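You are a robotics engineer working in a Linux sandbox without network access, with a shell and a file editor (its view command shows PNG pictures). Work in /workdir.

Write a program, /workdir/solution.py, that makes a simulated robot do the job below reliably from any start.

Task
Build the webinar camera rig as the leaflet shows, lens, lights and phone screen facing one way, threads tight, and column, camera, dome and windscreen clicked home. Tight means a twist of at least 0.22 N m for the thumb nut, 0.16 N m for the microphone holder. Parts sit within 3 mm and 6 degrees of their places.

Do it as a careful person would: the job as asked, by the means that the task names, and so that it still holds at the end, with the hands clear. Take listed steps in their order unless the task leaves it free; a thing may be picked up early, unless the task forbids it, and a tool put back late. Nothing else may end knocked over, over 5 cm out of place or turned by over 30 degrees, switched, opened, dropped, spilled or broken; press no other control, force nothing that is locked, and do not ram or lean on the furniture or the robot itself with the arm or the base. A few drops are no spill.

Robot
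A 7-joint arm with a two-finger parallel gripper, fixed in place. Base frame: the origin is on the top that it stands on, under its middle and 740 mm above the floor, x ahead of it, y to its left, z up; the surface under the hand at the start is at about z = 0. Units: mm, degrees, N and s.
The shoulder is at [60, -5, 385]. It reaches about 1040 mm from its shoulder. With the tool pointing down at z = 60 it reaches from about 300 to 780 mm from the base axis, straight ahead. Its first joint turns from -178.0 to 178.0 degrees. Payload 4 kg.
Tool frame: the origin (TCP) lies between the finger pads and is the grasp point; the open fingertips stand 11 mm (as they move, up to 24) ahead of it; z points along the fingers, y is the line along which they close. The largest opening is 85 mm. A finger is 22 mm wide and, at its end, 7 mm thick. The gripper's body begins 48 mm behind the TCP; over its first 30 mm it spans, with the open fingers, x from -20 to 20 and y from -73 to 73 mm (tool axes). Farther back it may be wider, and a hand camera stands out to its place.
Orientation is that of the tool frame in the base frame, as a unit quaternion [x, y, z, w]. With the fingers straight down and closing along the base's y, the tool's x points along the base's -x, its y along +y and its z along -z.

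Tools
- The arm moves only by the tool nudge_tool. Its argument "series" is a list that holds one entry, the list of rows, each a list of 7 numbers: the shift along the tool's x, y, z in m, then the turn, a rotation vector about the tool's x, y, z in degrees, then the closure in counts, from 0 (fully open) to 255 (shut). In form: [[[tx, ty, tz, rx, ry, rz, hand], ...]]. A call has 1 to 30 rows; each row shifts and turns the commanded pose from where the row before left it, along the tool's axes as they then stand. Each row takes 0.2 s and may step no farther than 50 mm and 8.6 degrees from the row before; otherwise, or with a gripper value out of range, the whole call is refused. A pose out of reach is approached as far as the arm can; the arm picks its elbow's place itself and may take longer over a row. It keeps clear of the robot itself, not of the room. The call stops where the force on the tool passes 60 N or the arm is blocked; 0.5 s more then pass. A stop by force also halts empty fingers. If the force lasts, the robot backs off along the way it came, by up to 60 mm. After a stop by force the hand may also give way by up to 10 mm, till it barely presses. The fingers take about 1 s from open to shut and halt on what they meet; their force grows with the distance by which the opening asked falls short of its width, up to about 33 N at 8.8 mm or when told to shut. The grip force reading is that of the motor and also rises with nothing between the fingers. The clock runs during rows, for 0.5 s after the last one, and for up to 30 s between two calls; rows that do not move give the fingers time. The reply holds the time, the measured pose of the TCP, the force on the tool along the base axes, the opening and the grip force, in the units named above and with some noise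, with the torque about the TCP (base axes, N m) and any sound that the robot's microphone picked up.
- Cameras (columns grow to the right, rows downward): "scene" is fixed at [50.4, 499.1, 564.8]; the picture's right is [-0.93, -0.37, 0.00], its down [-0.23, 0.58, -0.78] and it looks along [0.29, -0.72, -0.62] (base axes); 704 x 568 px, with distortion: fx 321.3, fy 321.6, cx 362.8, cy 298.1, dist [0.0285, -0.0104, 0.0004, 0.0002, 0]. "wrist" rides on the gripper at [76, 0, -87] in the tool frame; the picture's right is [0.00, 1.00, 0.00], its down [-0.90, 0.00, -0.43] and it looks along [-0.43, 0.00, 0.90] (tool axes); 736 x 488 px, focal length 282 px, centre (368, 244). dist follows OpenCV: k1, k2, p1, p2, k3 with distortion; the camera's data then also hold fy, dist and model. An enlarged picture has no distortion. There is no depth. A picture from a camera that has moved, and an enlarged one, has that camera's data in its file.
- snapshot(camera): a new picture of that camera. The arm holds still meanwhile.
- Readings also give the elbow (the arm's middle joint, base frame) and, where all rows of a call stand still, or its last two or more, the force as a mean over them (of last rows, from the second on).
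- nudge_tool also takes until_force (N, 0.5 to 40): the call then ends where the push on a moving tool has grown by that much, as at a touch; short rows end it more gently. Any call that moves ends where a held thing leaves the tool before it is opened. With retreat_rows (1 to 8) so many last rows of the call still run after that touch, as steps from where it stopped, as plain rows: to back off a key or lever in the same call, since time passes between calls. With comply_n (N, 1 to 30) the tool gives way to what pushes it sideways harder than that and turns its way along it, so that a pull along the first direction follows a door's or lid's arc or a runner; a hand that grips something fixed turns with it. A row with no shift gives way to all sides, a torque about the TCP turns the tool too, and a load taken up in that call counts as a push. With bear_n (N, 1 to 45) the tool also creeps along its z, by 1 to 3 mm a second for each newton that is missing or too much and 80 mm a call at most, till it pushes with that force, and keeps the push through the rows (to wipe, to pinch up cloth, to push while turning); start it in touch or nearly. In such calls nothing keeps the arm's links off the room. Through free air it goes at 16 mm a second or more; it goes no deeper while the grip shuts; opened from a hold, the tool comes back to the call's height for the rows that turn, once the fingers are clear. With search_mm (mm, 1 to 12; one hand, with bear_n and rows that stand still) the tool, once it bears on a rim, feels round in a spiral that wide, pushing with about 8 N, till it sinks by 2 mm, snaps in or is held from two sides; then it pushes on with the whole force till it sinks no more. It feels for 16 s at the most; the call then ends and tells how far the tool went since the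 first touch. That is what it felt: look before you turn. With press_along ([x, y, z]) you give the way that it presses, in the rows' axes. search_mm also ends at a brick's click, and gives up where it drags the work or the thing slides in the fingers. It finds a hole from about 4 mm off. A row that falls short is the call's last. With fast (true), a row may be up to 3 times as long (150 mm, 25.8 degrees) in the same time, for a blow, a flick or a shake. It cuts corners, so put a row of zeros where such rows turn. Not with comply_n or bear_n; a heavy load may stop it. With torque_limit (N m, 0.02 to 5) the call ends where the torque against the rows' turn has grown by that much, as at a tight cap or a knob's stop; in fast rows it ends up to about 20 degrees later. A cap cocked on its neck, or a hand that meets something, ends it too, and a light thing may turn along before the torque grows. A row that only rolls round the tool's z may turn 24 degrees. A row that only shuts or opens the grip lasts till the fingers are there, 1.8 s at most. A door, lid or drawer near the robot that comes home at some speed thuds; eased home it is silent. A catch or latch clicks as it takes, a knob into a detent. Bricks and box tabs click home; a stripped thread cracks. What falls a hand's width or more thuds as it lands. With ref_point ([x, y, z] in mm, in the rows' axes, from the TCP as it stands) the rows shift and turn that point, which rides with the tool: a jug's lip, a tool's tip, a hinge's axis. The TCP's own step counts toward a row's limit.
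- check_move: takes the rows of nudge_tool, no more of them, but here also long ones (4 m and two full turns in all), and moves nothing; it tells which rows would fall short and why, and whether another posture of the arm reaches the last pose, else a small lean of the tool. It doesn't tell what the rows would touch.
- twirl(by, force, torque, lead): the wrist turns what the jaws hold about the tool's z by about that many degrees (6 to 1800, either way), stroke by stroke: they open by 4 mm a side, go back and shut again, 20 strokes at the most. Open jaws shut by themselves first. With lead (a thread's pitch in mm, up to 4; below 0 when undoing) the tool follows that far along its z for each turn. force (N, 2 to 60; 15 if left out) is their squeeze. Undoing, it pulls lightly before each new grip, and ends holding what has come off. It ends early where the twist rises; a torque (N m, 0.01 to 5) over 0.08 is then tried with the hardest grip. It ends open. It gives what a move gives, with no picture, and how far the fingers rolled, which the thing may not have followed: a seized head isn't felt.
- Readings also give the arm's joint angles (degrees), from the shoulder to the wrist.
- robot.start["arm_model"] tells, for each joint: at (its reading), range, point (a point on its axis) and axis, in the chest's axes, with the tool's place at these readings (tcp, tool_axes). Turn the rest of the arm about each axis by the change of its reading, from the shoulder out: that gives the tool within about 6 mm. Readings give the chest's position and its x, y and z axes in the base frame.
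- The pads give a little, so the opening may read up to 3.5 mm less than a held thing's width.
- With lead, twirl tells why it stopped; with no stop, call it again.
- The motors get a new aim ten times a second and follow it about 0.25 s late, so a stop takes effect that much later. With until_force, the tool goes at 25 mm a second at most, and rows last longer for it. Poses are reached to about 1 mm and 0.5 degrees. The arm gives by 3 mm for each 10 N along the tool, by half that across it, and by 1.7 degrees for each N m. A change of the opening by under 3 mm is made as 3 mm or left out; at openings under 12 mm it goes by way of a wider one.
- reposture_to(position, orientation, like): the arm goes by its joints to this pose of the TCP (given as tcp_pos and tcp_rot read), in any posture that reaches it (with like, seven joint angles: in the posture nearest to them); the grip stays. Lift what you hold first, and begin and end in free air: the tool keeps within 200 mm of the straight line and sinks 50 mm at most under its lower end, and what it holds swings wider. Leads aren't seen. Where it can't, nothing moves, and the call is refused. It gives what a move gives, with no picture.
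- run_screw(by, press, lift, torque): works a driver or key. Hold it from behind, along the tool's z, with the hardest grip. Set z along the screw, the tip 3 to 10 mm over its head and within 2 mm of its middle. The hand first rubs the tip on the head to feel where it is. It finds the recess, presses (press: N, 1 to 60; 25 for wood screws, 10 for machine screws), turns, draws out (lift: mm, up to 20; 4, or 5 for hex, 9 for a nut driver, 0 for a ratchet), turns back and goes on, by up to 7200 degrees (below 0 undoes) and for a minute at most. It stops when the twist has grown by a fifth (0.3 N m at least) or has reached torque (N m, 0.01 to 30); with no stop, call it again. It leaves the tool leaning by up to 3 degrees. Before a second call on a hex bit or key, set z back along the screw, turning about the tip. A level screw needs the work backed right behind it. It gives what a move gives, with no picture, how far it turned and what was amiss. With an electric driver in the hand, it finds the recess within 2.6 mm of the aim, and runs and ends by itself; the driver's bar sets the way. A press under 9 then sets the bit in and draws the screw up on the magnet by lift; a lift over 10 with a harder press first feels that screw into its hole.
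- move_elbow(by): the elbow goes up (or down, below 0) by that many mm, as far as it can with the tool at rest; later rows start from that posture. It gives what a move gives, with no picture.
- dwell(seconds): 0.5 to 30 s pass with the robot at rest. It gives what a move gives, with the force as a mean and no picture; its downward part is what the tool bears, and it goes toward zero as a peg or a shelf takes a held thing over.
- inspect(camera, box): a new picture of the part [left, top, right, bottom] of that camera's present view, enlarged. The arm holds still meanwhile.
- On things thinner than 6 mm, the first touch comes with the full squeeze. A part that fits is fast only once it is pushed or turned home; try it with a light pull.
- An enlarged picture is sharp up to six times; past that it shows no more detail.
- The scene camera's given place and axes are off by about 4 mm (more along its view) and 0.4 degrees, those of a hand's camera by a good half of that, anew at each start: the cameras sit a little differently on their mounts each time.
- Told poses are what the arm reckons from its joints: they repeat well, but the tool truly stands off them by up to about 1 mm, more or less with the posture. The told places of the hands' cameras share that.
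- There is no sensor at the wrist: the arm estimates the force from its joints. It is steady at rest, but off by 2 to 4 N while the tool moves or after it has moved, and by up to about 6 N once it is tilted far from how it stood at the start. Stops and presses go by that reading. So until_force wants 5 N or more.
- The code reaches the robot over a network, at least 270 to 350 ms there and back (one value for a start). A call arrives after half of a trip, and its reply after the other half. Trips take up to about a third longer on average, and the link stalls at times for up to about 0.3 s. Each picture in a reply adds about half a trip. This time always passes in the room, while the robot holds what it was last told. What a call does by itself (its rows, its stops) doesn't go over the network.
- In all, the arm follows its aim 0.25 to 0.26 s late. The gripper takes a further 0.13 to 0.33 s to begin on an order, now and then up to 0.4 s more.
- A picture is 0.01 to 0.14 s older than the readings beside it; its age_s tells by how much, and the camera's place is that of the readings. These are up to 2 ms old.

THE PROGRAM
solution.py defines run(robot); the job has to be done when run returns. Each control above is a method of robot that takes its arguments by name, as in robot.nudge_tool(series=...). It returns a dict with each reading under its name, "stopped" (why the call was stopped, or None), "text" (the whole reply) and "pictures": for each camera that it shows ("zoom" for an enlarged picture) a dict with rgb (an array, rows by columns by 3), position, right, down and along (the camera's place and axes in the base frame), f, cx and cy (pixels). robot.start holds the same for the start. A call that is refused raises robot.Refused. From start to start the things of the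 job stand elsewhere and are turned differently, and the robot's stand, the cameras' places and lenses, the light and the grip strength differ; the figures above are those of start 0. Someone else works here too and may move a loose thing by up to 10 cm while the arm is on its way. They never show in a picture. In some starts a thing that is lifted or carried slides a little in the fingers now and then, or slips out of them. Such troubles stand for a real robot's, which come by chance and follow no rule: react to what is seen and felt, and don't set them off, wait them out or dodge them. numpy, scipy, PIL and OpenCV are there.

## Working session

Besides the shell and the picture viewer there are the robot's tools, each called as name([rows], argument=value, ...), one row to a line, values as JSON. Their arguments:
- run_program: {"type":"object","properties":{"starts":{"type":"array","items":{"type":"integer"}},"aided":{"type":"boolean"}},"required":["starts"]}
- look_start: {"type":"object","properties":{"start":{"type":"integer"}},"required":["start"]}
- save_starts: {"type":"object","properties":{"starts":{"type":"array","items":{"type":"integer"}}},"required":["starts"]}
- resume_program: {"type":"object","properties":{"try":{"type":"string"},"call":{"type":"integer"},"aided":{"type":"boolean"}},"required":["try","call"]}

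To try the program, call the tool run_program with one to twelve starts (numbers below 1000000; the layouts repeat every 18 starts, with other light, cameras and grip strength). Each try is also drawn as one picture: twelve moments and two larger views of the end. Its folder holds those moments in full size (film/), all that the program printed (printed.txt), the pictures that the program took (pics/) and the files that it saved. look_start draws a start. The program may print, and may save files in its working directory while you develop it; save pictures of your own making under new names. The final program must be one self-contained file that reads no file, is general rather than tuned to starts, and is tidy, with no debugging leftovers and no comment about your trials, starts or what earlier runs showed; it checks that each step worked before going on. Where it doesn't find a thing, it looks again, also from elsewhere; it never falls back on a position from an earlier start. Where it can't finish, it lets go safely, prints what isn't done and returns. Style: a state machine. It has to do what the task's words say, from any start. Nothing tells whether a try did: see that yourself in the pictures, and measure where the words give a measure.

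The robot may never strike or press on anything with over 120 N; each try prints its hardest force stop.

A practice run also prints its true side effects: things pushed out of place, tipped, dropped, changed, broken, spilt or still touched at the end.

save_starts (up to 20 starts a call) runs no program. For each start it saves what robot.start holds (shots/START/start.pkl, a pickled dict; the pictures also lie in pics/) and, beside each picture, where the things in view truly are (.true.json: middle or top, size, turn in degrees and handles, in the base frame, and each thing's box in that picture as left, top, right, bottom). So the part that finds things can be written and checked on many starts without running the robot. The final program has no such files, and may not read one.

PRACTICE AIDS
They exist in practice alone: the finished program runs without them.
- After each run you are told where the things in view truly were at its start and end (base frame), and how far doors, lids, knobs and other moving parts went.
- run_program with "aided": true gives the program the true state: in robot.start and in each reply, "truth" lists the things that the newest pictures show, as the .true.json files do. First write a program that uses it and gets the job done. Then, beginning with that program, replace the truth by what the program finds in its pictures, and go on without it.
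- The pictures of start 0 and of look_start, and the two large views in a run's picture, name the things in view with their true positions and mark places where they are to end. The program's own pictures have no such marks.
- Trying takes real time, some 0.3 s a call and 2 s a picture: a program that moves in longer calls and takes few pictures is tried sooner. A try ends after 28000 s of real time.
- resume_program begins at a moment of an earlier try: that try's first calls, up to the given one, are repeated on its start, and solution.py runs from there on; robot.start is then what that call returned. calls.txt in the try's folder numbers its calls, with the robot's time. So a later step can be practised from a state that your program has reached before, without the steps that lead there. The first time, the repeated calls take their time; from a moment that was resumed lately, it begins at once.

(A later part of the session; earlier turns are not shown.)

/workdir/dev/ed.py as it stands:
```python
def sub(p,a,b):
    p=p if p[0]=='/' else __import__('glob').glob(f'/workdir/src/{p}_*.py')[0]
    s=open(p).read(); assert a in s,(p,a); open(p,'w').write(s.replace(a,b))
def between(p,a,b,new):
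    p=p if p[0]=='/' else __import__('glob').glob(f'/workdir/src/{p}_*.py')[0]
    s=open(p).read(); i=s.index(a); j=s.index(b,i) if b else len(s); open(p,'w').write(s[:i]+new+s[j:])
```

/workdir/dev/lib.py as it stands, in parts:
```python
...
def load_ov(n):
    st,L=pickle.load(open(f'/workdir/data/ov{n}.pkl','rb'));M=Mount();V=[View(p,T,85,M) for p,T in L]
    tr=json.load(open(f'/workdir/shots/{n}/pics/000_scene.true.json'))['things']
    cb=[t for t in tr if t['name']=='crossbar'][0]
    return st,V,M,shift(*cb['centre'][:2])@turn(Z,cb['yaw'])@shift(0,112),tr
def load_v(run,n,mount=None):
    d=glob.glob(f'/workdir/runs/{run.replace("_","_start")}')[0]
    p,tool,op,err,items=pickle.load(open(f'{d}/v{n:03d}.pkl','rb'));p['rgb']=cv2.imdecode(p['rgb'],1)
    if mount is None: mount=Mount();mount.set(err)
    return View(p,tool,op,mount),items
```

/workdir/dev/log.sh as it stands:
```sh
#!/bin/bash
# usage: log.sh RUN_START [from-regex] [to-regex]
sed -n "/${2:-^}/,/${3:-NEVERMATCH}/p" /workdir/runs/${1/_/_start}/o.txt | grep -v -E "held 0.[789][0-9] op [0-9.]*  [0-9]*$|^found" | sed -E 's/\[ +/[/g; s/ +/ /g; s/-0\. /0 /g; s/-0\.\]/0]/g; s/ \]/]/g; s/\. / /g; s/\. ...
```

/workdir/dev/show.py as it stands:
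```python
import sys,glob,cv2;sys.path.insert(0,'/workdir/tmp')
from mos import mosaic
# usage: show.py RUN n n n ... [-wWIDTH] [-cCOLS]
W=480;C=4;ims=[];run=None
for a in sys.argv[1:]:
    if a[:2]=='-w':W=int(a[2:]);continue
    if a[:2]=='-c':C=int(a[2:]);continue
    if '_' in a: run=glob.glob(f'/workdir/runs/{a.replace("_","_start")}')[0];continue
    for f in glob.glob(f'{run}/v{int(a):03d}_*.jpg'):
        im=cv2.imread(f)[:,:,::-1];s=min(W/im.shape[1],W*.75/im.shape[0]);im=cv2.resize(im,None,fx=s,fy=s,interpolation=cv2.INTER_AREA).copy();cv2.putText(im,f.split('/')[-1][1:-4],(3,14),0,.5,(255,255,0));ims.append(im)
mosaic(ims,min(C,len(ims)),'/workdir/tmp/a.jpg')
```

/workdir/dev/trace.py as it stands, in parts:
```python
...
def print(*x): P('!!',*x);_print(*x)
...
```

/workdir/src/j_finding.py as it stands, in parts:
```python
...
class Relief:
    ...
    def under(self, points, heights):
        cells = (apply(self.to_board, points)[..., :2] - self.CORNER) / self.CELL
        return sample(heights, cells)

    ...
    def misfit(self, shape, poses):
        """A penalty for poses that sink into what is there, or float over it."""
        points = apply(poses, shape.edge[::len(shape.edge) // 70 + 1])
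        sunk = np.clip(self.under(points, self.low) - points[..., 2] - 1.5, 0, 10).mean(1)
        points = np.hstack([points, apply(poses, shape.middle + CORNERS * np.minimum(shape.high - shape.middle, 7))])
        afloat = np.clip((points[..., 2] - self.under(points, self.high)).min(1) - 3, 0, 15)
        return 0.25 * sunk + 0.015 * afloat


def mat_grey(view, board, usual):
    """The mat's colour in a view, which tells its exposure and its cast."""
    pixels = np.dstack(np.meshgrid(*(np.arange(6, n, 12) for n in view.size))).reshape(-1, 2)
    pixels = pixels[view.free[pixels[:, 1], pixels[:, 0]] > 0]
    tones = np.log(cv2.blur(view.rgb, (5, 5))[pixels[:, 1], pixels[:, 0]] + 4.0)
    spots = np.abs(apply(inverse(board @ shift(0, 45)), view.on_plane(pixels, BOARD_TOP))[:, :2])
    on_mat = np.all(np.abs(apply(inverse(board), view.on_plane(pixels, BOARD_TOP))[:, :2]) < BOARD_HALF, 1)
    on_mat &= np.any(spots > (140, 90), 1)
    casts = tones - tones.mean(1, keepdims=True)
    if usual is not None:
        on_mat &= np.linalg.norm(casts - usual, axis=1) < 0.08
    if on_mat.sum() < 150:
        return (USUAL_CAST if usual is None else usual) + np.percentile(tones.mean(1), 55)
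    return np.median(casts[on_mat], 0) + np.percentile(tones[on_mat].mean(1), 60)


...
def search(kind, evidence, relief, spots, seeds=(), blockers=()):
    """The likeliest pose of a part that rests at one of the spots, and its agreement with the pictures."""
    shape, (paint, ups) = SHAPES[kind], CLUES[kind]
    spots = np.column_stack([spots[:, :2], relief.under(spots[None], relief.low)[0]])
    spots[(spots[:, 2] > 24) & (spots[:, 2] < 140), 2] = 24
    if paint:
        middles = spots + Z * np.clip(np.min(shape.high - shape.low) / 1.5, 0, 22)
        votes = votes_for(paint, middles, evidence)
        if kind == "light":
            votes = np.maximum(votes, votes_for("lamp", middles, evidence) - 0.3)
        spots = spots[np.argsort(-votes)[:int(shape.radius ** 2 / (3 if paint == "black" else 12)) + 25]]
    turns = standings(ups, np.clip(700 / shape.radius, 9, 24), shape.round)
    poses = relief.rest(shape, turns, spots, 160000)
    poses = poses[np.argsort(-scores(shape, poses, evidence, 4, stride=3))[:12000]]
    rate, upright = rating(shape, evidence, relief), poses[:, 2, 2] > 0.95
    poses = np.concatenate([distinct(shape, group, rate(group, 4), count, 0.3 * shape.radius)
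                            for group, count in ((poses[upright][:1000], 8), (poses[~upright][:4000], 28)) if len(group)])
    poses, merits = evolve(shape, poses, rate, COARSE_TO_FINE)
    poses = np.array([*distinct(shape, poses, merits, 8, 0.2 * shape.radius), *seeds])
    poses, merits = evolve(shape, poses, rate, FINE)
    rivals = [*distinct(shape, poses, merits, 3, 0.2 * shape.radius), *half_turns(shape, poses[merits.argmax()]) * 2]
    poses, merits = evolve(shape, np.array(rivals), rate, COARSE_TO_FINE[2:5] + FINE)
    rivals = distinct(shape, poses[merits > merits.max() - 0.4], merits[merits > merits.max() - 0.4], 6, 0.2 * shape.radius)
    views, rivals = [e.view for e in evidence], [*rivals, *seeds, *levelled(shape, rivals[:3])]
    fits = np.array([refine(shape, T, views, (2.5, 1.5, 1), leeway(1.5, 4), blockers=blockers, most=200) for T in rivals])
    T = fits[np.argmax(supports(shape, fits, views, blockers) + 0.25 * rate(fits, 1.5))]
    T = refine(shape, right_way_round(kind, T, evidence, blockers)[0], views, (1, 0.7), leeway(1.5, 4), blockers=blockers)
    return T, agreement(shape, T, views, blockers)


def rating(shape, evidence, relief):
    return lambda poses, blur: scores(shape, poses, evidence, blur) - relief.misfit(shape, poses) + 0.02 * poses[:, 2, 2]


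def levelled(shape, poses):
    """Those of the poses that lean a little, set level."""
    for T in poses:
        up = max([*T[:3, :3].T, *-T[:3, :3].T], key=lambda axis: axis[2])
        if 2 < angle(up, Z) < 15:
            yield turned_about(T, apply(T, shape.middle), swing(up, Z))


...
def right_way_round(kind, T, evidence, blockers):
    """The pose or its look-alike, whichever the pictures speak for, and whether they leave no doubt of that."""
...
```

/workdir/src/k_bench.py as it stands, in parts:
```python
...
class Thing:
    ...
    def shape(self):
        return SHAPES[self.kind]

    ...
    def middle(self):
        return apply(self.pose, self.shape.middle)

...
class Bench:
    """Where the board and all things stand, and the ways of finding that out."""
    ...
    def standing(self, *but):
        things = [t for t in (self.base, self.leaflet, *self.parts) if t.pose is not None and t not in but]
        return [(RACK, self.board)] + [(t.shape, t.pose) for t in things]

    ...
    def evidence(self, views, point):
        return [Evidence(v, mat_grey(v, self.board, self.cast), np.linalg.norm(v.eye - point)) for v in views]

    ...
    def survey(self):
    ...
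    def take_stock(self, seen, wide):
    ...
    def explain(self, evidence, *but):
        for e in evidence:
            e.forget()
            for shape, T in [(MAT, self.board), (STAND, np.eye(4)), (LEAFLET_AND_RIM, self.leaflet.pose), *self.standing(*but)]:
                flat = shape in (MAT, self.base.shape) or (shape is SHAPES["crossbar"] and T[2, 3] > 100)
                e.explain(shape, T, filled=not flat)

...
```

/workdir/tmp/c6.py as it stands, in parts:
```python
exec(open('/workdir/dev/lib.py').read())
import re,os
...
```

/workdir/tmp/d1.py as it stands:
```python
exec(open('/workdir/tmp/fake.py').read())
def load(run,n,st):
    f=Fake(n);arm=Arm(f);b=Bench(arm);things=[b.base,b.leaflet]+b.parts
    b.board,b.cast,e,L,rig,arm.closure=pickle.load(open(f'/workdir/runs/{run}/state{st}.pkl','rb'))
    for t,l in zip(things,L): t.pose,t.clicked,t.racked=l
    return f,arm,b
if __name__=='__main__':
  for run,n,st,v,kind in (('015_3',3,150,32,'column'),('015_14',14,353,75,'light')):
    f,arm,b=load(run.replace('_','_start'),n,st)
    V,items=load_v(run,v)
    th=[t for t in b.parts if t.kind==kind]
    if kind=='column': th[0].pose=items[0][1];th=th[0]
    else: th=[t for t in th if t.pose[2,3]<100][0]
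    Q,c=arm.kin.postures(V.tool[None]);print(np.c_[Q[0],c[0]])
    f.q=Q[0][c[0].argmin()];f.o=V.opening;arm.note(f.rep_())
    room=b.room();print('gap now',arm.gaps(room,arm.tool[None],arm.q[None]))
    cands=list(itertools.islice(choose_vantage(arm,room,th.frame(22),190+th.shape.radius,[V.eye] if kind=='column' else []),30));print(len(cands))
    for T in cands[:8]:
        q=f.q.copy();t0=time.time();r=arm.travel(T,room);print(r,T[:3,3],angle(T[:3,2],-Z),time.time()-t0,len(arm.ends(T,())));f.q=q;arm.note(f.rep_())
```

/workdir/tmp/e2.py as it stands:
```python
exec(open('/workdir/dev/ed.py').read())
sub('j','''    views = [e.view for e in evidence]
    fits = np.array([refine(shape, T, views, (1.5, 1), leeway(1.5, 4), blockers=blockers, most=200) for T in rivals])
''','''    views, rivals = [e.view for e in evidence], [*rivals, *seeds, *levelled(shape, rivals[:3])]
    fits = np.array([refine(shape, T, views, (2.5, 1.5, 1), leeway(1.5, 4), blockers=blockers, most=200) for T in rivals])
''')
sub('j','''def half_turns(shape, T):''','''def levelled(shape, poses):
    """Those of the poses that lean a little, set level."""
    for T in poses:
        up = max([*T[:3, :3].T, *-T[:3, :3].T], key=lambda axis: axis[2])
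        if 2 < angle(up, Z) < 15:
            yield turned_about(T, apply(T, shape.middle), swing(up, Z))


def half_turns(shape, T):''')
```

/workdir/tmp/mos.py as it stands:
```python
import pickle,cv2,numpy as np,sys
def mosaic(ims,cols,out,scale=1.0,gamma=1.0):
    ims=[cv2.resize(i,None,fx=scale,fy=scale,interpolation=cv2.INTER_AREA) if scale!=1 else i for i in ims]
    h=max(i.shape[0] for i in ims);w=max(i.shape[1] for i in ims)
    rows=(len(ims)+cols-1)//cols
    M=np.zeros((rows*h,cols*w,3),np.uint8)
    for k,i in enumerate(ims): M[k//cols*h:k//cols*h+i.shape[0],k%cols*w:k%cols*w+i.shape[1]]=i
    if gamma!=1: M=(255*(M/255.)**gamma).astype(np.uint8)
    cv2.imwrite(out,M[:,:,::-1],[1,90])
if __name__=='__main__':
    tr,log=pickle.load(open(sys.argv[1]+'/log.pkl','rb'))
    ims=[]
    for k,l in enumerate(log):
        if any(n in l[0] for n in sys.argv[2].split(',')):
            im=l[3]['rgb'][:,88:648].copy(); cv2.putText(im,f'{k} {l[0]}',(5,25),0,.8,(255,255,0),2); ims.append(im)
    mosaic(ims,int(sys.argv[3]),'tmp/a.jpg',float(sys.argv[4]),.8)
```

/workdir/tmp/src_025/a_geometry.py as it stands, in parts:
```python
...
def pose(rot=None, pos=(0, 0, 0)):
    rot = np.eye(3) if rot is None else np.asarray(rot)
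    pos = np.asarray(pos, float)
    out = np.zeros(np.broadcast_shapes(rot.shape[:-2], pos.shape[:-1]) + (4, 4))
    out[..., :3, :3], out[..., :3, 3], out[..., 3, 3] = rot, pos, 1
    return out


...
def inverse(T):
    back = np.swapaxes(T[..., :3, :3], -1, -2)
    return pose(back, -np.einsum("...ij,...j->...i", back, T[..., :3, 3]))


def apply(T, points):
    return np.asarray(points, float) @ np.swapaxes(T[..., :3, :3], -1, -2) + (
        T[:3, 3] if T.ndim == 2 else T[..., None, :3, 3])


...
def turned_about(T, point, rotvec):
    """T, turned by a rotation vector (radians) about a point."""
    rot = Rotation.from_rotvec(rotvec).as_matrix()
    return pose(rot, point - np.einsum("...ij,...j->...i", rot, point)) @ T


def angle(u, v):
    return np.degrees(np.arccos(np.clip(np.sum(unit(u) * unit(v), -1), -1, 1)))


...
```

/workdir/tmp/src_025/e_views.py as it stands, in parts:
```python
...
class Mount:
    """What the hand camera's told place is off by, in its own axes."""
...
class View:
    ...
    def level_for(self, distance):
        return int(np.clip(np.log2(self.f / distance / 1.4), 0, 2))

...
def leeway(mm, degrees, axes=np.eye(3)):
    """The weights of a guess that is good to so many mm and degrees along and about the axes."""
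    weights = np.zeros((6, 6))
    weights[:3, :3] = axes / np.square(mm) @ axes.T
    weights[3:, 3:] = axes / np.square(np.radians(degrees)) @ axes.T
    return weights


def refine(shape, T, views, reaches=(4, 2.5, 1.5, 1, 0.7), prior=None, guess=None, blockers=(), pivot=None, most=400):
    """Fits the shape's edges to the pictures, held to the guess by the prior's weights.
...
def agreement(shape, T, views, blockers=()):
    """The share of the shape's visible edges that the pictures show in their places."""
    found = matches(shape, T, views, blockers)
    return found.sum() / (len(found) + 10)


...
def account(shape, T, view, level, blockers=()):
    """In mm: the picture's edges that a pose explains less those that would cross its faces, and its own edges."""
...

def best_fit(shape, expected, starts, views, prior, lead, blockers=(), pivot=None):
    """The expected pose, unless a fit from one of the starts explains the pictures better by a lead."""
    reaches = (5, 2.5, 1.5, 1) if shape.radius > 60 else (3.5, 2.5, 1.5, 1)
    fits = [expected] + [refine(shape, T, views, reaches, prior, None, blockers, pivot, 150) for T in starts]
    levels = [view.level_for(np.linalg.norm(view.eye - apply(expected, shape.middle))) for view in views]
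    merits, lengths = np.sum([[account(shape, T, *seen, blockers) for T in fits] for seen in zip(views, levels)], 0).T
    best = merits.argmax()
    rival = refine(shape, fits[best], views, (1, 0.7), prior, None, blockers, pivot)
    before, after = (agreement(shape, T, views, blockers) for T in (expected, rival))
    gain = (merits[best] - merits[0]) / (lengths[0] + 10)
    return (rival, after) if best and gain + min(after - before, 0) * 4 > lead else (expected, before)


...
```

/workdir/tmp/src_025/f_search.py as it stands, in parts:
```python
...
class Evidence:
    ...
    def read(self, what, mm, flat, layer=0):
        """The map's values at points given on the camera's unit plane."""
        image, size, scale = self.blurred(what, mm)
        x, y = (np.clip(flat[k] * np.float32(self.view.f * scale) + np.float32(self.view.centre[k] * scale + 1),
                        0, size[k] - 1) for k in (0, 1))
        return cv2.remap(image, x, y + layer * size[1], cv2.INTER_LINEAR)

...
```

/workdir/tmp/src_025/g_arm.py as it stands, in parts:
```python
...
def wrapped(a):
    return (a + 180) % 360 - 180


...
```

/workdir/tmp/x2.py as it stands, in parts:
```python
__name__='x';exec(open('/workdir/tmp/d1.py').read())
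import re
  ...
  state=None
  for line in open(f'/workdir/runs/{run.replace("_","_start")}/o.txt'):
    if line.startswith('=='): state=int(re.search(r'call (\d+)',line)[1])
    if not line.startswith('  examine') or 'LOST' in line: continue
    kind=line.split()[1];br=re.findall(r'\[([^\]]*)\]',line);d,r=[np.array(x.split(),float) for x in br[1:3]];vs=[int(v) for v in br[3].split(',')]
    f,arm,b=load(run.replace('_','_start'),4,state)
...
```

```bash
cd /workdir && export OMP_NUM_THREADS=1; W=150 dev/log.sh 025_57 "== camera" "== dome" | head -20; grep -h "^==" runs/025_start54/o.txt | grep light | cut -c1-40;  grep -h "^==" runs/023_start48/o.txt | grep light| cut -c1-40; python3 dev/show.py 025_54 97 98 -c2 -w500; cp tmp/a.jpg tmp/a1.jpg; python3 dev/show.py 023_48 79 80 -c2 -w500; cp tmp/a.jpg tmp/a2.jpg; python3 dev/show.py 025_57 40 41 -c2 -w500; python3 -c "
import cv2,numpy as np
cv2.imwrite('tmp/a.jpg',np.vstack([cv2.imread(f'tmp/{n}.jpg') for n in ('a1','a2','a')]))"
```

```text
== camera call 210 base [0 0 0][0 0 0] t 723.00 cpu 199 real 1484
 examine camera 0.62 [-281 153 38] tilt 179 [-0.2 1.3 58.9][54 171.1 -2.6] [40 41]
 plan rest 3.42 tilt 31>60 w 58.0 slack 7.0 at [0 -11.6 25.9] [-95.7 -125.9 25.3] cpu 204
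 confirm True 0.76 [0.3 -0.5 0][1.2 0.4 -0.2] 42
 held 0.67 op 57.90 44
 #229 [5] t=782 h=0.6 F=[-1.1 -1.0 1.4] row 8: TOUCH 
 examine camera 0.74 [-122 -110 33] tilt 90 [50.6 -29.1 -0.2][-0.2 -0.5 179.8] [45 46]
 plan final 2.56 tilt 45>44 w 58.0 slack 7.0 at [0 -9.2 32.1] cpu 208
 confirm True 0.74 [-0.3 0.1 -0.4][0 0.2 0.1] 47
 aligned: seat moved [0.5 0 0.1] off [-0.5 -0.1 11.4][0.1 -0.1 -0.1]
 #251 [7] t=821 h=1.7 F=[-0.5 1.0 2.0] row 6: TOUCH 
 inserted [0.3 -0.1 1.8][-0.5 0.1 -0.1] 
 #252 [32] t=825 h=0.1 F=[-3.7 -2.0 30.4] heard: snap
 seat True 0.83 [0.3 0.1 0.1][-0.7 0 0] [50 51]
== dome call 260 base [0 0 0][0 0 0] t 833.50 cpu 225 real 1669
== clear right light call 29 base [0. 0.
== left light call 357 base [0. 0. 0.][0
== right light call 392 base [0. 0. 0.][
== left light call 324 base [0. 0. 0.][0
== right light call 372 base [0. 0. 0.][
```

View /workdir/tmp/a.jpg

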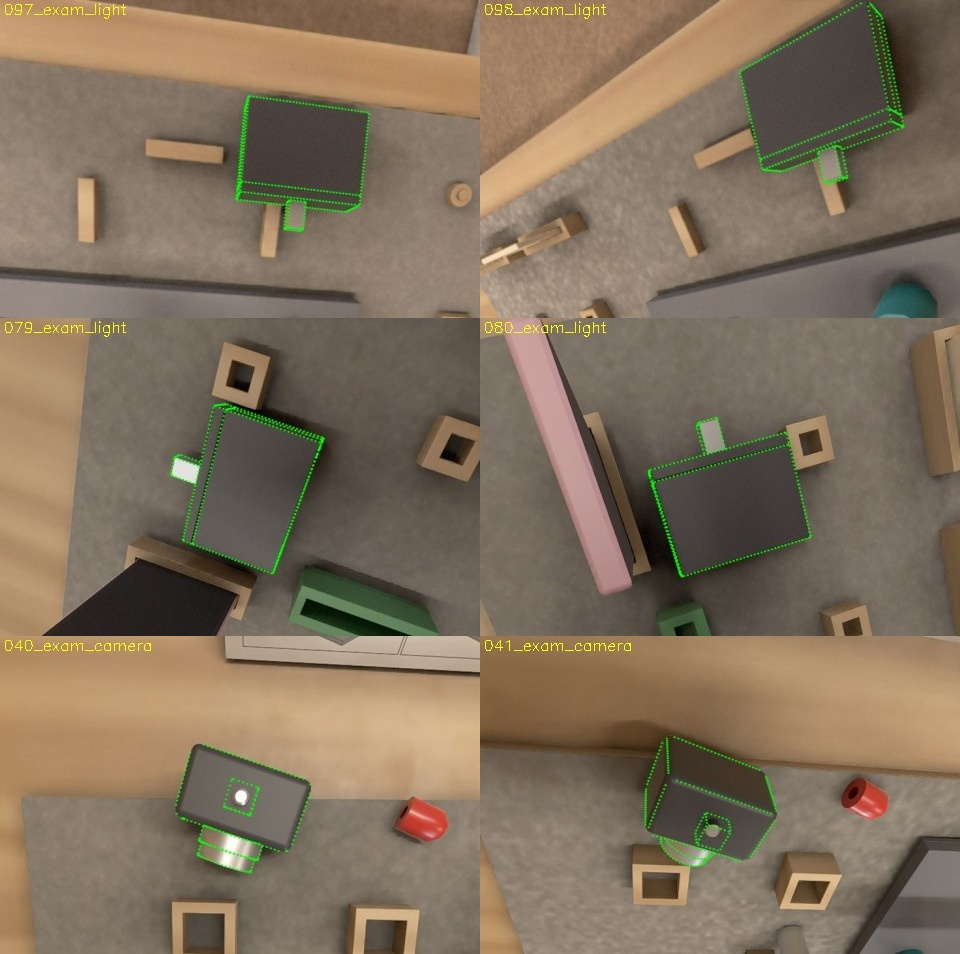

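```bash
cd /workdir && export OMP_NUM_THREADS=1; cat > tmp/x1.py <<'EOF'
__name__='x';exec(open('/workdir/tmp/d1.py').read())
import re
run,v0=sys.argv[1],int(sys.argv[2])
for line in open(f'/workdir/runs/{run.replace("_","_start")}/o.txt'):
    if line.startswith('=='): state=int(re.search(r'call (\d+)',line)[1])
    if not line.startswith('  examine') or 'LOST' in line: continue
    kind=line.split()[1];br=re.findall(r'\[([^\]]*)\]',line);d,r=[np.array(x.split(),float) for x in br[1:3]];vs=[int(v) for v in br[3].split(',')]
    if vs[0]==v0: break
f,arm,b=load(run.replace('_','_start'),4,state)
L=[load_v(run,v) for v in vs];views=[l[0] for l in L];T0=L[0][1][0][1]
guess=pose(Rotation.from_rotvec(-r,degrees=True).as_matrix()@T0[:3,:3],T0[:3,3]-d)
thing=min([t for t in b.parts if t.kind==kind],key=lambda t:1e3 if t.pose is None else np.linalg.norm(t.pose[:3,3]-T0[:3,3])+1e3*(t.pose[2,3]>120))
thing.pose=guess;shape=thing.shape;middle=thing.middle
relief=b.relief(thing,max(middle[2],40));ev=b.evidence(views,middle);b.explain(ev,thing);bl=b.standing(thing)
rate=rating(shape,ev,relief)
def show(n,T): print(n,'rate %.2f misfit %.2f agree %.2f'%(rate(T[None],1.5)[0],relief.misfit(shape,T[None])[0],agreement(shape,T,views,bl)),apply(inverse(b.board),apply(T,shape.middle)).round(1),Rotation.from_matrix(b.board[:3,:3].T@T[:3,:3]).as_rotvec(degrees=True).round(),np.sum([np.round(account(shape,T,v,v.level_for(240),bl)) for v in views],0))
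show('guess',guess);show('found',T0)
_s=supports
def supports(shape,poses,views,blockers=()):
    r=_s(shape,poses,views,blockers)
    for T,x in zip(poses,r): show('  rival %.2f'%x,T)
    return r
spots = middle + np.array(list(itertools.product(range(-20, 21, 4), range(-20, 21, 4), [0])))
T,m=search(kind,ev,relief,spots,[guess],bl);show('again',T)
EOF
timeout 200 python3 tmp/x1.py 025_54 97; timeout 200 python3 tmp/x1.py 023_48 79;  timeout 200 python3 tmp/x1.py 025_57 40
```

```text
guess rate -0.27 misfit 0.14 agree 0.20 [ -32.  -112.3   57.8] [ 58.  76. -58.] [ -90. 1331.]
found rate 1.09 misfit 0.00 agree 0.75 [ -71.8 -118.9   28.3] [104.  -0.  -2.] [ 556. 1242.]
  rival 0.19 rate 1.03 misfit 0.00 agree 0.59 [ -71.5 -121.8   26.8] [92. -1. -0.] [ 153. 1266.]
  rival 0.09 rate 0.90 misfit 0.00 agree 0.49 [ -72.3 -138.6   25.1] [  -3. -120. -134.] [  68. 1278.]
  rival -0.21 rate -0.27 misfit 0.14 agree 0.21 [ -31.9 -112.6   58.3] [ 58.  76. -58.] [ -86. 1337.]
  rival 0.24 rate 1.02 misfit 0.00 agree 0.62 [ -71.4 -122.1   26.4] [90. -1. -1.] [ 149. 1444.]
  rival 0.12 rate 0.87 misfit 0.01 agree 0.52 [ -72.2 -138.8   25.1] [  2. 125. 129.] [ -47. 1272.]
again rate 1.02 misfit 0.00 agree 0.62 [ -71.4 -122.2   26.4] [90. -1. -1.] [ 152. 1444.]
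guess rate 0.86 misfit 0.00 agree 0.56 [308.9  22.4  20. ] [ 70. -69. -70.] [ 465. 1151.]
found rate 0.91 misfit 0.00 agree 0.66 [308.3  21.5  19.9] [ 67. -70. -68.] [ 700. 1149.]
  rival 0.20 rate 0.97 misfit 0.00 agree 0.62 [309.   21.1  20.1] [ 70. -72. -68.] [ 636. 1033.]
  rival 0.25 rate 0.88 misfit 0.00 agree 0.63 [286.1  21.5  19. ] [70. 69. 69.] [ 434. 1221.]
  rival 0.20 rate 0.85 misfit 0.01 agree 0.60 [308.7  21.5  26.3] [ 82. -68. -74.] [  36. 1120.]
  rival 0.15 rate 0.71 misfit 0.06 agree 0.54 [292.8  21.5  18.4] [64. 64. 72.] [ 132. 1149.]
  rival 0.25 rate 0.87 misfit 0.00 agree 0.64 [309.   21.8  20. ] [ 68. -70. -69.] [ 501. 1151.]
  rival 0.25 rate 0.87 misfit 0.00 agree 0.64 [309.1  21.1  20.2] [ 69. -70. -69.] [ 431. 1152.]
again rate 0.88 misfit 0.00 agree 0.63 [286.1  21.5  18.9] [70. 69. 70.] [ 442. 1221.]
guess rate 0.70 misfit 0.00 agree 0.57 [-280.7  153.4   35.4] [  0.   0. -18.] [314. 915.]
found rate 0.61 misfit 0.00 agree 0.63 [-280.6  153.    38.2] [ -27. -177.   -2.] [258. 811.]
  rival 0.32 rate 0.72 misfit 0.00 agree 0.70 [-280.5  152.7   35.3] [ -0.  -0. -17.] [383. 965.]
  rival 0.13 rate 0.58 misfit 0.00 agree 0.55 [-280.8  153.4   38.6] [ -26. -175.   -5.] [204. 796.]
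  rival 0.13 rate 0.65 misfit 0.00 agree 0.51 [-276.1  167.1   35.5] [  0.  -0. 163.] [245. 989.]
  rival 0.05 rate 0.52 misfit 0.00 agree 0.44 [-276.1  167.6   38.4] [-176.   27.    1.] [141. 887.]
  rival -0.01 rate 0.47 misfit 0.00 agree 0.38 [-277.   161.    34.1] [  0.  18. 160.] [-28. 897.]
  rival 0.32 rate 0.72 misfit 0.00 agree 0.70 [-280.5  152.7   35.3] [ -0.  -0. -17.] [382. 965.]
  rival 0.22 rate 0.61 misfit 0.00 agree 0.60 [-280.6  152.8   37.4] [ 27. 178.  -0.] [268. 950.]
again rate 0.72 misfit 0.00 agree 0.70 [-280.5  152.8   35.4] [ -0.  -0. -17.] [382. 965.]
```

```bash
cd /workdir && export OMP_NUM_THREADS=1; cat > tmp/e3.py <<'EOF'
exec(open('/workdir/dev/ed.py').read())
between('j','    views, rivals = [e.view for e in evidence]','def rating(','''    views = [e.view for e in evidence]
    T = likeliest(shape, [*rivals, *seeds, *levelled(shape, rivals[:3])], views, rate, blockers)
    leanings = [turned_about(T, apply(T, shape.middle), np.radians(9) * axis) for axis in (*T[:3, :3].T, *-T[:3, :3].T)]
    T = likeliest(shape, [T, *leanings, *levelled(shape, [T])], views, rate, blockers)
    T = refine(shape, right_way_round(kind, T, evidence, blockers)[0], views, (1, 0.7), leeway(1.5, 4), blockers=blockers)
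    return T, agreement(shape, T, views, blockers)


def likeliest(shape, poses, views, rate, blockers):
    """Of the fits from several poses, the one with the best edges and paints that leaves the least unexplained."""
    fits = np.array([refine(shape, T, views, (2.5, 1.5, 1), leeway(1.5, 4), blockers=blockers, most=200) for T in poses])
    explained, lengths = accounts(shape, fits, views, blockers)
    return fits[np.argmax(supports(shape, fits, views, blockers) + 0.25 * rate(fits, 1.5) + 0.6 * explained / (lengths.mean() + 10))]


''')
sub('e','''    levels = [view.level_for(np.linalg.norm(view.eye - apply(expected, shape.middle))) for view in views]
    merits, lengths = np.sum([[account(shape, T, *seen, blockers) for T in fits] for seen in zip(views, levels)], 0).T
''','''    merits, lengths = accounts(shape, fits, views, blockers)
''')
sub('e','''def best_fit(''','''def accounts(shape, poses, views, blockers):
    levels = [view.level_for(np.linalg.norm(view.eye - apply(poses[0], shape.middle))) for view in views]
    return np.sum([[account(shape, T, *seen, blockers) for T in poses] for seen in zip(views, levels)], 0).T


def best_fit(''')
EOF
python3 tmp/e3.py; (timeout 575 python3 tmp/x2.py 025_54 025_56 025_57 025_58 025_59 025_55 023_53 > tmp/x2a.txt 2>&1 &) ; timeout 575 python3 tmp/x2.py 023_48 023_49 023_50 023_51 023_52 > tmp/x2b.txt 2>&1; sleep 3; cat tmp/x2a.txt tmp/x2b.txt; grep -l survey.pkl tmp/*.py dev/*.py
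```

```text
025_54 column [21, 22] old 0.59 new 0.65 d 2.9 a 4.6 tilt 86>91
025_54 light [81, 82] old 0.58 new 0.67 d 1.0 a 7.2 tilt 84>90
025_54 light [97, 98] old 0.75 new 0.64 d 4.1 a 13.7 tilt 104>90
025_54 microphone [141, 142] old 0.58 new 0.59 d 0.1 a 0.0 tilt 0>0
025_56 microphone [147, 148] old 0.61 new 0.61 d 0.0 a 0.0 tilt 0>0
025_57 camera [40, 41] old 0.63 new 0.70 d 2.8 a 179.3 tilt 179>0
025_58 light [53, 54] old 0.57 new 0.70 d 3.3 a 179.5 tilt 10>0
025_58 light [72, 73] old 0.66 new 0.75 d 1.1 a 5.8 tilt 90>90
025_59 cradle [93, 94] old 0.74 new 0.77 d 0.4 a 1.2 tilt 90>89
025_59 cradle [101, 102, 103] old 0.56 new 0.58 d 0.8 a 2.9 tilt 177>178
025_59 microphone [114, 115] old 0.56 new 0.56 d 0.0 a 0.0 tilt 0>0
025_55 light [55, 56] old 0.71 new 0.76 d 2.0 a 0.5 tilt 91>91
023_48 light [79, 80] old 0.66 new 0.62 d 0.8 a 3.2 tilt 90>92
023_48 cradle [101, 102] old 0.82 new 0.78 d 0.2 a 0.8 tilt 0>1
023_49 light [61, 62] old 0.67 new 0.77 d 0.4 a 4.6 tilt 90>91
023_49 light [73, 74] old 0.76 new 0.74 d 1.3 a 0.9 tilt 93>94
023_49 windscreen [153, 154] old 0.83 new 0.76 d 0.1 a 0.2 tilt 0>1
023_50 light [67, 68] old 0.73 new 0.79 d 1.0 a 1.6 tilt 91>90
023_50 light [75, 76] old 0.71 new 0.77 d 0.7 a 3.1 tilt 88>90
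023_50 light [91, 92] old 0.60 new 0.83 d 3.8 a 6.1 tilt 86>90
023_51 cradle [88, 89] old 0.64 new 0.89 d 0.0 a 179.8 tilt 90>90
023_51 cradle [94, 95] old 0.76 new 0.88 d 0.1 a 179.9 tilt 90>90
023_51 phone [127, 128] old 0.72 new 0.60 d 0.3 a 180.0 tilt 0>0
023_51 phone [140, 141] old 0.61 new 0.61 d 0.0 a 0.1 tilt 0>0
023_51 phone [149, 150] old 0.54 new 0.46 d 0.2 a 179.9 tilt 0>0
023_51 phone [154, 155, 156] old 0.68 new 0.67 d 0.1 a 180.0 tilt 90>90
023_51 phone [175, 176, 177] old 0.51 new 0.55 d 15.4 a 0.4 tilt 90>90
023_51 phone [181, 182] old 0.72 new 0.74 d 0.1 a 180.0 tilt 90>90
023_51 phone [186, 187] old 0.72 new 0.71 d 0.1 a 180.0 tilt 90>90
023_51 phone [200, 201] old 0.68 new 0.59 d 0.4 a 180.0 tilt 0>0
023_52 dome [1, 2] old 0.68 new 0.74 d 0.9 a 4.5 tilt 95>90
129
tmp/mem.py
tmp/s4.py
tmp/tc.py
tmp/x10.py
dev/trace.py
```

```bash
cd /workdir && export OMP_NUM_THREADS=1; W=150 dev/log.sh 025_54 "== column" "== crossbar" | head -12; cat tmp/s4.py; timeout 100 python3 tmp/x1.py 025_54 21 | tail -12
```

```text
== column call 98 base [0 0 0][0 0 0] t 289.40 cpu 88 real 703
 examine column 0.64 [-365 27 25] tilt 87 [-0.5 -1 2.6][-118.5 -134.3 -10.8] [16 17]
 plan rest 2.07 tilt 3>4 w 20.0 slack 7.0 at [11.9 0 84.5] [-358.7 94.6 18.7] cpu 93
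 confirm True 0.66 [0.2 0.4 3.6][-3 0.2 -0.2] 18
 #117 [5] t=333 h=3.6 F=[-1.0 0.3 1.0] row 7: TOUCH 
 examine column 0.59 [-304 39 24] tilt 86 [-0.5 0.4 -3.4][0.3 -1.1 -0.4] [21 22]
 plan final 3.72 tilt 41>45 w 20.0 slack 7.0 at [18.8 0 91.7] cpu 96
 confirm True 0.59 [0.1 0.3 -0.4][0.6 0.1 0] 23
 held 0.69 op 20.00 [-0.3 -0.2 -0.6][0 -0.3 0.2] 24
 held 0.77 op 20.00 [0.4 0.1 0.9][-0.1 0.6 -0.2] 25
 aligned: seat moved [-0.3 0 0] off [-0.3 0.6 30.7][0.2 0.2 -0.2]
 #144 [7] t=376 h=2.2 F=[-0.1 1.6 1.3] row 14: TOUCH 
exec(open('/workdir/tmp/x1.py').read())
def survey(path):
    a=A();a.mount=Mount();b=Bench(a);seen,wide,b.board=pickle.load(open(path+'/survey.pkl','rb'))
    seen={z:[unpk(*x,a.mount) for x in vs] for z,vs in seen.items()};wide=[unpk(*x,a.mount) for x in wide]
    b.take_stock(seen,wide);return b,seen
if __name__=='__main__':
  for n in eval(sys.argv[1]):
    path=f'/workdir/runs/016_start{n}' if n>17 else sorted(glob.glob(f'/workdir/runs/*_start{n}/survey.pkl'))[-1][:-11]
    t=time.time();b,_=survey(path);line=f'{n} {time.time()-t:.0f}s: '
    for p in b.parts:
        if not p.racked: line+=f'{p.kind[:3]} {p.merit:.2f} '
        if p.pose is None: line+='**LOST** ';continue
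        e,dt,_=err(n,p.kind,p.pose)
        if e>5 or abs(dt)>7: line+=f'**e{e:.0f} t{dt:.0f}** '
    print(line,flush=True)
    pickle.dump((b.board,b.leaflet.pose,[(p.kind,p.pose) for p in b.parts]),open(f'data/st{n%18}.pkl','wb'))
  rival 0.23 rate 0.92 misfit 0.03 agree 0.63 [-304.7   39.7   29.1] [ 97. -39. 102.] [ 558. 1319.]
  rival 0.23 rate 0.98 misfit 0.00 agree 0.63 [-305.    39.8   25. ] [100. -41. 100.] [ 630. 1325.]
  rival 0.24 rate 0.95 misfit 0.00 agree 0.63 [-304.7   39.6   26.7] [ 34.  83. -36.] [ 581. 1321.]
  rival 0.12 rate 0.80 misfit 0.03 agree 0.52 [-328.    63.    22.8] [-36. -84. -35.] [ 443. 1279.]
  rival 0.25 rate 0.97 misfit 0.00 agree 0.65 [-305.4   40.3   26.3] [101. -41.  99.] [ 663. 1325.]
  rival -0.16 rate 0.43 misfit 0.01 agree 0.24 [-304.9   39.8   24.6] [107. -34. 105.] [-226. 1337.]
  rival 0.17 rate 0.99 misfit 0.01 agree 0.55 [-304.7   39.6   24.4] [ 95. -38. 104.] [ 515. 1376.]
  rival 0.23 rate 0.98 misfit 0.00 agree 0.63 [-305.    39.8   25.6] [100. -41. 101.] [ 680. 1328.]
  rival -0.11 rate 0.43 misfit 0.00 agree 0.27 [-305.1   39.5   24.7] [ 94. -47.  94.] [-189. 1175.]
  rival 0.22 rate 0.74 misfit 0.10 agree 0.62 [-304.8   39.8   24.5] [109. -44.  93.] [ 371. 1317.]
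  rival 0.15 rate 0.79 misfit 0.01 agree 0.54 [-305.9   39.3   25.4] [101. -34.  95.] [ 592. 1334.]
again rate 0.97 misfit 0.00 agree 0.65 [-305.5   40.5   26.5] [102. -41.  99.] [ 655. 1323.]
```

```bash
cd /workdir && export OMP_NUM_THREADS=1; cat > tmp/e4.py <<'EOF'
exec(open('/workdir/dev/ed.py').read())
between('j','    views = [e.view for e in evidence]\n    T = likeliest','def rating(','''    views, rivals = [e.view for e in evidence], [*rivals, *seeds, *levelled(shape, rivals[:3])]
    fits = np.array([refine(shape, T, views, reaches, leeway(1.5, 4), blockers=blockers, most=200)
                     for T in rivals for reaches in ((1.5, 1), (3, 2, 1))])
    explained, lengths = accounts(shape, fits, views, blockers)
    merits = supports(shape, fits, views, blockers) + 0.25 * rate(fits, 1.5) + 0.6 * explained / (lengths.mean() + 10)
    T = fits[np.argmax(merits - [0.008 * min(relief.overhang(shape, fit), 20) for fit in fits])]
    T = refine(shape, right_way_round(kind, T, evidence, blockers)[0], views, (1, 0.7), leeway(1.5, 4), blockers=blockers)
    return T, agreement(shape, T, views, blockers)


''')
sub('j','''        return 0.25 * sunk + 0.015 * afloat
''','''        return 0.25 * sunk + 0.015 * afloat

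    def overhang(self, shape, T):
        """How far a part's weight lies beside the places that bear it."""
        points = apply(T, shape.cloud)
        gaps = points[:, 2] - self.under(points[None], self.high)[0]
        feet = cv2.convexHull(points[gaps < max(gaps.min(), 0) + 2.5, :2].astype(np.float32))
        return max(-cv2.pointPolygonTest(feet, points[:, :2].mean(0).tolist(), True), 0)
''')
EOF
python3 tmp/e4.py; (timeout 575 python3 tmp/x2.py 025_54 025_56 025_57 025_58 025_59  023_53 > tmp/x2a.txt 2>&1 &) ; timeout 575 python3 tmp/x2.py 023_48 023_49 023_50 023_52 > tmp/x2b.txt 2>&1; sleep 30; cat tmp/x2a.txt tmp/x2b.txt
```

```text
025_54 column [21, 22] old 0.59 new 0.63 d 1.5 a 3.7 tilt 86>90
025_54 light [81, 82] old 0.58 new 0.67 d 1.0 a 7.2 tilt 84>90
025_54 light [97, 98] old 0.75 new 0.63 d 4.0 a 13.7 tilt 104>90
025_54 light [108, 109] old 0.61 new 0.66 d 0.7 a 4.0 tilt 87>90
025_54 microphone [141, 142] old 0.58 new 0.59 d 0.1 a 0.0 tilt 0>0
025_56 microphone [147, 148] old 0.61 new 0.61 d 0.0 a 0.0 tilt 0>0
025_57 camera [40, 41] old 0.63 new 0.70 d 2.8 a 179.2 tilt 179>0
025_58 light [53, 54] old 0.57 new 0.70 d 3.3 a 179.5 tilt 10>0
025_58 light [72, 73] old 0.66 new 0.74 d 1.1 a 5.9 tilt 90>91
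025_59 cradle [93, 94] old 0.74 new 0.83 d 0.7 a 2.5 tilt 90>92
025_59 cradle [101, 102, 103] old 0.56 new 0.58 d 0.8 a 2.9 tilt 177>178
025_59 microphone [114, 115] old 0.56 new 0.56 d 0.0 a 0.1 tilt 0>0
132
023_48 light [79, 80] old 0.66 new 0.66 d 1.0 a 1.2 tilt 90>90
023_49 light [61, 62] old 0.67 new 0.77 d 0.4 a 4.7 tilt 90>91
023_49 light [66, 67] old 0.78 new 0.81 d 0.2 a 1.7 tilt 89>91
023_49 windscreen [153, 154] old 0.83 new 0.76 d 0.1 a 0.2 tilt 0>1
023_50 light [67, 68] old 0.73 new 0.79 d 1.0 a 1.6 tilt 91>90
023_50 light [75, 76] old 0.71 new 0.77 d 0.7 a 3.1 tilt 88>90
023_50 light [91, 92] old 0.60 new 0.83 d 3.7 a 6.1 tilt 86>90
023_52 dome [1, 2] old 0.68 new 0.72 d 0.9 a 4.3 tilt 95>90
023_52 column [25, 26] old 0.65 new 0.64 d 0.7 a 2.6 tilt 86>86
105
```

```bash
cd /workdir && export OMP_NUM_THREADS=1; cat > tmp/e5.py <<'EOF'
exec(open('/workdir/dev/ed.py').read())
between('j','\n    def overhang(','\n\ndef mat_grey','')
sub('j','''    merits = supports(shape, fits, views, blockers) + 0.25 * rate(fits, 1.5) + 0.6 * explained / (lengths.mean() + 10)
    T = fits[np.argmax(merits - [0.008 * min(relief.overhang(shape, fit), 20) for fit in fits])]
''','''    T = fits[np.argmax(supports(shape, fits, views, blockers) + 0.25 * rate(fits, 1.5) + 0.6 * explained / (lengths.mean() + 10))]
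''')
EOF
python3 tmp/e5.py; sed -n 45,58p src/j_finding.py; ls shots | tr '\n' ' '; python3 - <<'EOF'
import json
d=json.load(open('/workdir/shots/0/pics/000_scene.true.json'))['things']
for t in d[:30]: print({k:v for k,v in t.items() if k not in('box',)})
EOF
```

```text
        random, found = np.random.default_rng(0), []
        for spot in spots * (1, 1, 0):
            pick = random.permutation(len(turns))[:most // len(spots) + 1]
            heights = np.max(self.under(points[pick] + spot, self.low) - points[pick, :, 2], 1)
            found.append(moved(turns[pick], spot + heights[:, None] * Z))
        return np.concatenate(found)

    def misfit(self, shape, poses):
        """A penalty for poses that sink into what is there, or float over it."""
        points = apply(poses, shape.edge[::len(shape.edge) // 70 + 1])
        sunk = np.clip(self.under(points, self.low) - points[..., 2] - 1.5, 0, 10).mean(1)
        points = np.hstack([points, apply(poses, shape.middle + CORNERS * np.minimum(shape.high - shape.middle, 7))])
        afloat = np.clip((points[..., 2] - self.under(points, self.high)).min(1) - 3, 0, 15)
        return 0.25 * sunk + 0.015 * afloat
0 1 10 11 12 13 14 15 16 17 2 3 4 5 6 7 8 9 {'name': 'crossbar', 'centre': [564.0, 82.0, 29.0], 'size': [270.0, 90.0, 18.0], 'yaw': 135.0, 'tilt': 0, 'foot_top_z': [20.0, 38.0]}
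{'name': 'thick washer', 'centre': [700.0, -50.0, 19.0], 'size': [28.0, 28.0, 5.0], 'yaw': 135.0, 'tilt': 0, 'foot_top_z': [16.0, 21.0]}
{'name': 'video light', 'centre': [396.0, 141.0, 28.0], 'size': [74.0, 24.0, 73.0], 'yaw': -115.0, 'tilt': 65, 'foot_top_z': [1.0, 55.0]}
{'name': 'diffuser', 'centre': [421.0, 237.0, 41.0], 'size': [62.0, 4.0, 66.0], 'yaw': 135.0, 'tilt': 0, 'foot_top_z': [8.0, 74.0]}
{'name': 'video light', 'centre': [331.0, 233.0, 20.0], 'size': [74.0, 24.0, 73.0], 'yaw': -128.0, 'tilt': 90, 'foot_top_z': [8.0, 32.0]}
{'name': 'diffuser', 'centre': [343.0, 315.0, 41.0], 'size': [62.0, 4.0, 66.0], 'yaw': 135.0, 'tilt': 0, 'foot_top_z': [8.0, 74.0]}
{'name': 'pencil microphone', 'centre': [769.0, -177.0, 52.0], 'size': [22.0, 22.0, 88.0], 'yaw': -178.0, 'tilt': 0, 'foot_top_z': [8.0, 96.0]}
{'name': 'phone cradle', 'centre': [276.0, 92.0, 25.0], 'size': [78.0, 24.0, 34.0], 'yaw': 135.0, 'tilt': 0, 'foot_top_z': [8.0, 42.0]}
{'name': 'pink phone', 'centre': [198.0, 170.0, 75.0], 'size': [66.0, 9.0, 134.0], 'yaw': 135.0, 'tilt': 0, 'foot_top_z': [8.0, 142.0]}
{'name': 'square column', 'centre': [722.0, -275.0, 23.0], 'size': [36.0, 36.0, 151.0], 'yaw': -131.0, 'tilt': 86, 'foot_top_z': [0.0, 46.0]}
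{'name': 'thumb nut', 'centre': [544.0, -232.0, 17.0], 'size': [34.0, 34.0, 18.0], 'yaw': 139.0, 'tilt': 0, 'foot_top_z': [8.0, 26.0]}
{'name': 'small camera', 'centre': [643.0, -357.0, 36.0], 'size': [58.0, 49.0, 55.0], 'yaw': 124.0, 'tilt': 0, 'foot_top_z': [8.0, 63.0]}
{'name': 'signal dome', 'centre': [607.0, -249.0, 17.0], 'size': [18.0, 18.0, 23.0], 'yaw': -82.0, 'tilt': 90, 'foot_top_z': [8.0, 26.0]}
{'name': 'microphone holder', 'centre': [653.0, -166.0, 28.0], 'size': [34.0, 34.0, 40.0], 'yaw': 106.0, 'tilt': 0, 'foot_top_z': [8.0, 48.0]}
{'name': 'foam windscreen', 'centre': [798.0, -214.0, 29.0], 'size': [36.0, 36.0, 41.0], 'yaw': -140.0, 'tilt': 0, 'foot_top_z': [8.0, 49.0]}
{'name': 'rig leaflet', 'centre': [278.0, -250.0, 133.0], 'size': [420.0, 193.0, 265.0], 'yaw': 137.0, 'tilt': 0, 'foot_top_z': [0.0, 265.0]}
```

```bash
cd /workdir && export OMP_NUM_THREADS=1; cat > tmp/s5.py <<'EOF'
exec(open('/workdir/dev/lib.py').read())
NAMES={'crossbar':'crossbar','washer':'thick washer','light':'video light','diffuser':'diffuser','microphone':'pencil microphone','cradle':'phone cradle','phone':'pink phone','column':'square column','nut':'thumb nut','camera':'small camera','dome':'signal dome','holder':'microphone holder','windscreen':'foam windscreen'}
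class A:pass
def unpk(p,tool,m):
    p=dict(p,rgb=cv2.imdecode(p['rgb'],1));return View(p,tool,85 if tool is not None else None,m if tool is not None else Mount())
for run in sys.argv[1:]:
    n=int(run.split('_')[1])%18;t=time.time()
    a=A();a.mount=Mount();b=Bench(a);seen,wide,b.board=pickle.load(open(f'/workdir/runs/{run.replace("_","_start")}/survey.pkl','rb'))
    seen={z:[unpk(*x,a.mount) for x in vs] for z,vs in seen.items()};wide=[unpk(*x,a.mount) for x in wide]
    b.take_stock(seen,wide);line=f'{run} {time.time()-t:.0f}s: '
    tr=json.load(open(f'/workdir/shots/{n}/pics/000_scene.true.json'))['things']
    for p in b.parts:
        if not p.racked: line+=f'{p.kind[:3]} {p.merit:.2f} '
        if p.pose is None: line+='**LOST** ';continue
        c=[x for x in tr if x['name']==NAMES[p.kind]]
        if not c: continue
        x=min(c,key=lambda x:np.linalg.norm(p.middle-x['centre']));e=np.linalg.norm(p.middle-x['centre']);dt=angle(p.pose[:3,2],Z)-x['tilt']
        dy=wrapped(np.degrees(np.arctan2(p.pose[1,0],p.pose[0,0]))-x['yaw']) if p.kind in('light','camera') and x['tilt']<30 else 0
        if e>5 or abs(dt)>7 or abs(dy)>8: line+=f'**e{e:.0f} t{dt:.0f} y{dy:.0f}** '
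    print(line,flush=True)
EOF
(timeout 575 python3 tmp/s5.py 025_54 025_55 025_56 025_57 025_58 025_59 022_42 022_43 022_44 > tmp/x2a.txt 2>&1 &) ; timeout 575 python3 tmp/s5.py 023_48 023_49 023_50 023_51 023_52 023_53 022_45 022_46 022_47 > tmp/x2b.txt 2>&1; sleep 4; cat tmp/x2a.txt tmp/x2b.txt
```

```text
025_54 77s: hol 0.65 nut 0.61 win 0.60 dom 0.56 cra 0.64 cam 0.53 lig 0.54 lig 0.59 col 0.56 mic 0.53 
025_55 62s: hol 0.63 nut 0.61 win 0.69 dom 0.53 cra 0.69 cam 0.63 lig 0.65 lig 0.65 col 0.63 mic 0.69 
025_56 63s: hol 0.71 nut 0.66 win 0.73 dom 0.67 cra 0.73 cam 0.67 lig 0.58 lig 0.73 col 0.71 mic 0.66 
025_57 62s: hol 0.66 nut 0.67 win 0.74 dom 0.62 cra 0.66 cam 0.62 lig 0.70 lig 0.73 col 0.62 mic 0.65 
025_58 60s: hol 0.75 nut 0.67 win 0.77 dom 0.64 cra 0.73 cam 0.63 lig 0.71 lig 0.71 col 0.68 mic 0.60 
025_59 61s: hol 0.77 nut 0.73 win 0.72 dom 0.63 cra 0.73 cam 0.65 lig 0.63 lig 0.70 col 0.65 mic 0.69 
022_42 61s: hol 0.65 nut 0.55 win 0.65 dom 0.51 cra 0.56 cam 0.60 lig 0.58 lig 0.52 col 0.52 mic 0.64 
022_43 60s: hol 0.71 nut 0.65 win 0.65 dom 0.49 cra 0.72 cam 0.66 lig 0.64 lig 0.66 col 0.58 mic 0.62 
022_44 60s: hol 0.74 nut 0.81 win 0.52 dom 0.69 cra 0.75 cam 0.72 lig 0.75 lig 0.66 col 0.70 mic 0.68 
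023_48 75s: hol 0.78 nut 0.68 win 0.66 dom 0.52 **e1 t-22 y0** cra 0.75 cam 0.66 lig 0.67 lig 0.69 col 0.71 mic 0.61 
023_49 63s: hol 0.78 nut 0.65 win 0.75 dom 0.67 cra 0.76 cam 0.72 lig 0.76 lig 0.74 col 0.67 mic 0.68 
023_50 63s: hol 0.70 nut 0.72 win 0.66 dom 0.59 cra 0.79 cam 0.62 lig 0.73 lig 0.77 col 0.65 mic 0.73 
023_51 64s: hol 0.57 nut 0.56 win 0.48 dom 0.59 cra 0.68 cam 0.48 lig 0.63 lig 0.61 col 0.54 mic 0.50 
023_52 62s: hol 0.70 nut 0.68 win 0.76 dom 0.65 cra 0.69 cam 0.61 lig 0.68 lig 0.74 col 0.67 mic 0.64 
023_53 60s: hol 0.62 nut 0.63 win 0.74 dom 0.58 cra 0.65 cam 0.60 lig 0.59 lig 0.54 col 0.65 mic 0.59 
022_45 61s: hol 0.62 nut 0.62 win 0.67 dom 0.51 cra 0.72 cam 0.63 lig 0.68 lig 0.63 col 0.64 mic 0.68 
022_46 60s: hol 0.72 nut 0.71 win 0.78 dom 0.64 cra 0.75 cam 0.72 lig 0.69 lig 0.63 col 0.71 mic 0.67 
022_47 58s: hol 0.76 nut 0.72 win 0.70 dom 0.59 cra 0.76 cam 0.65 lig 0.75 lig 0.72 col 0.71 mic 0.74 
```

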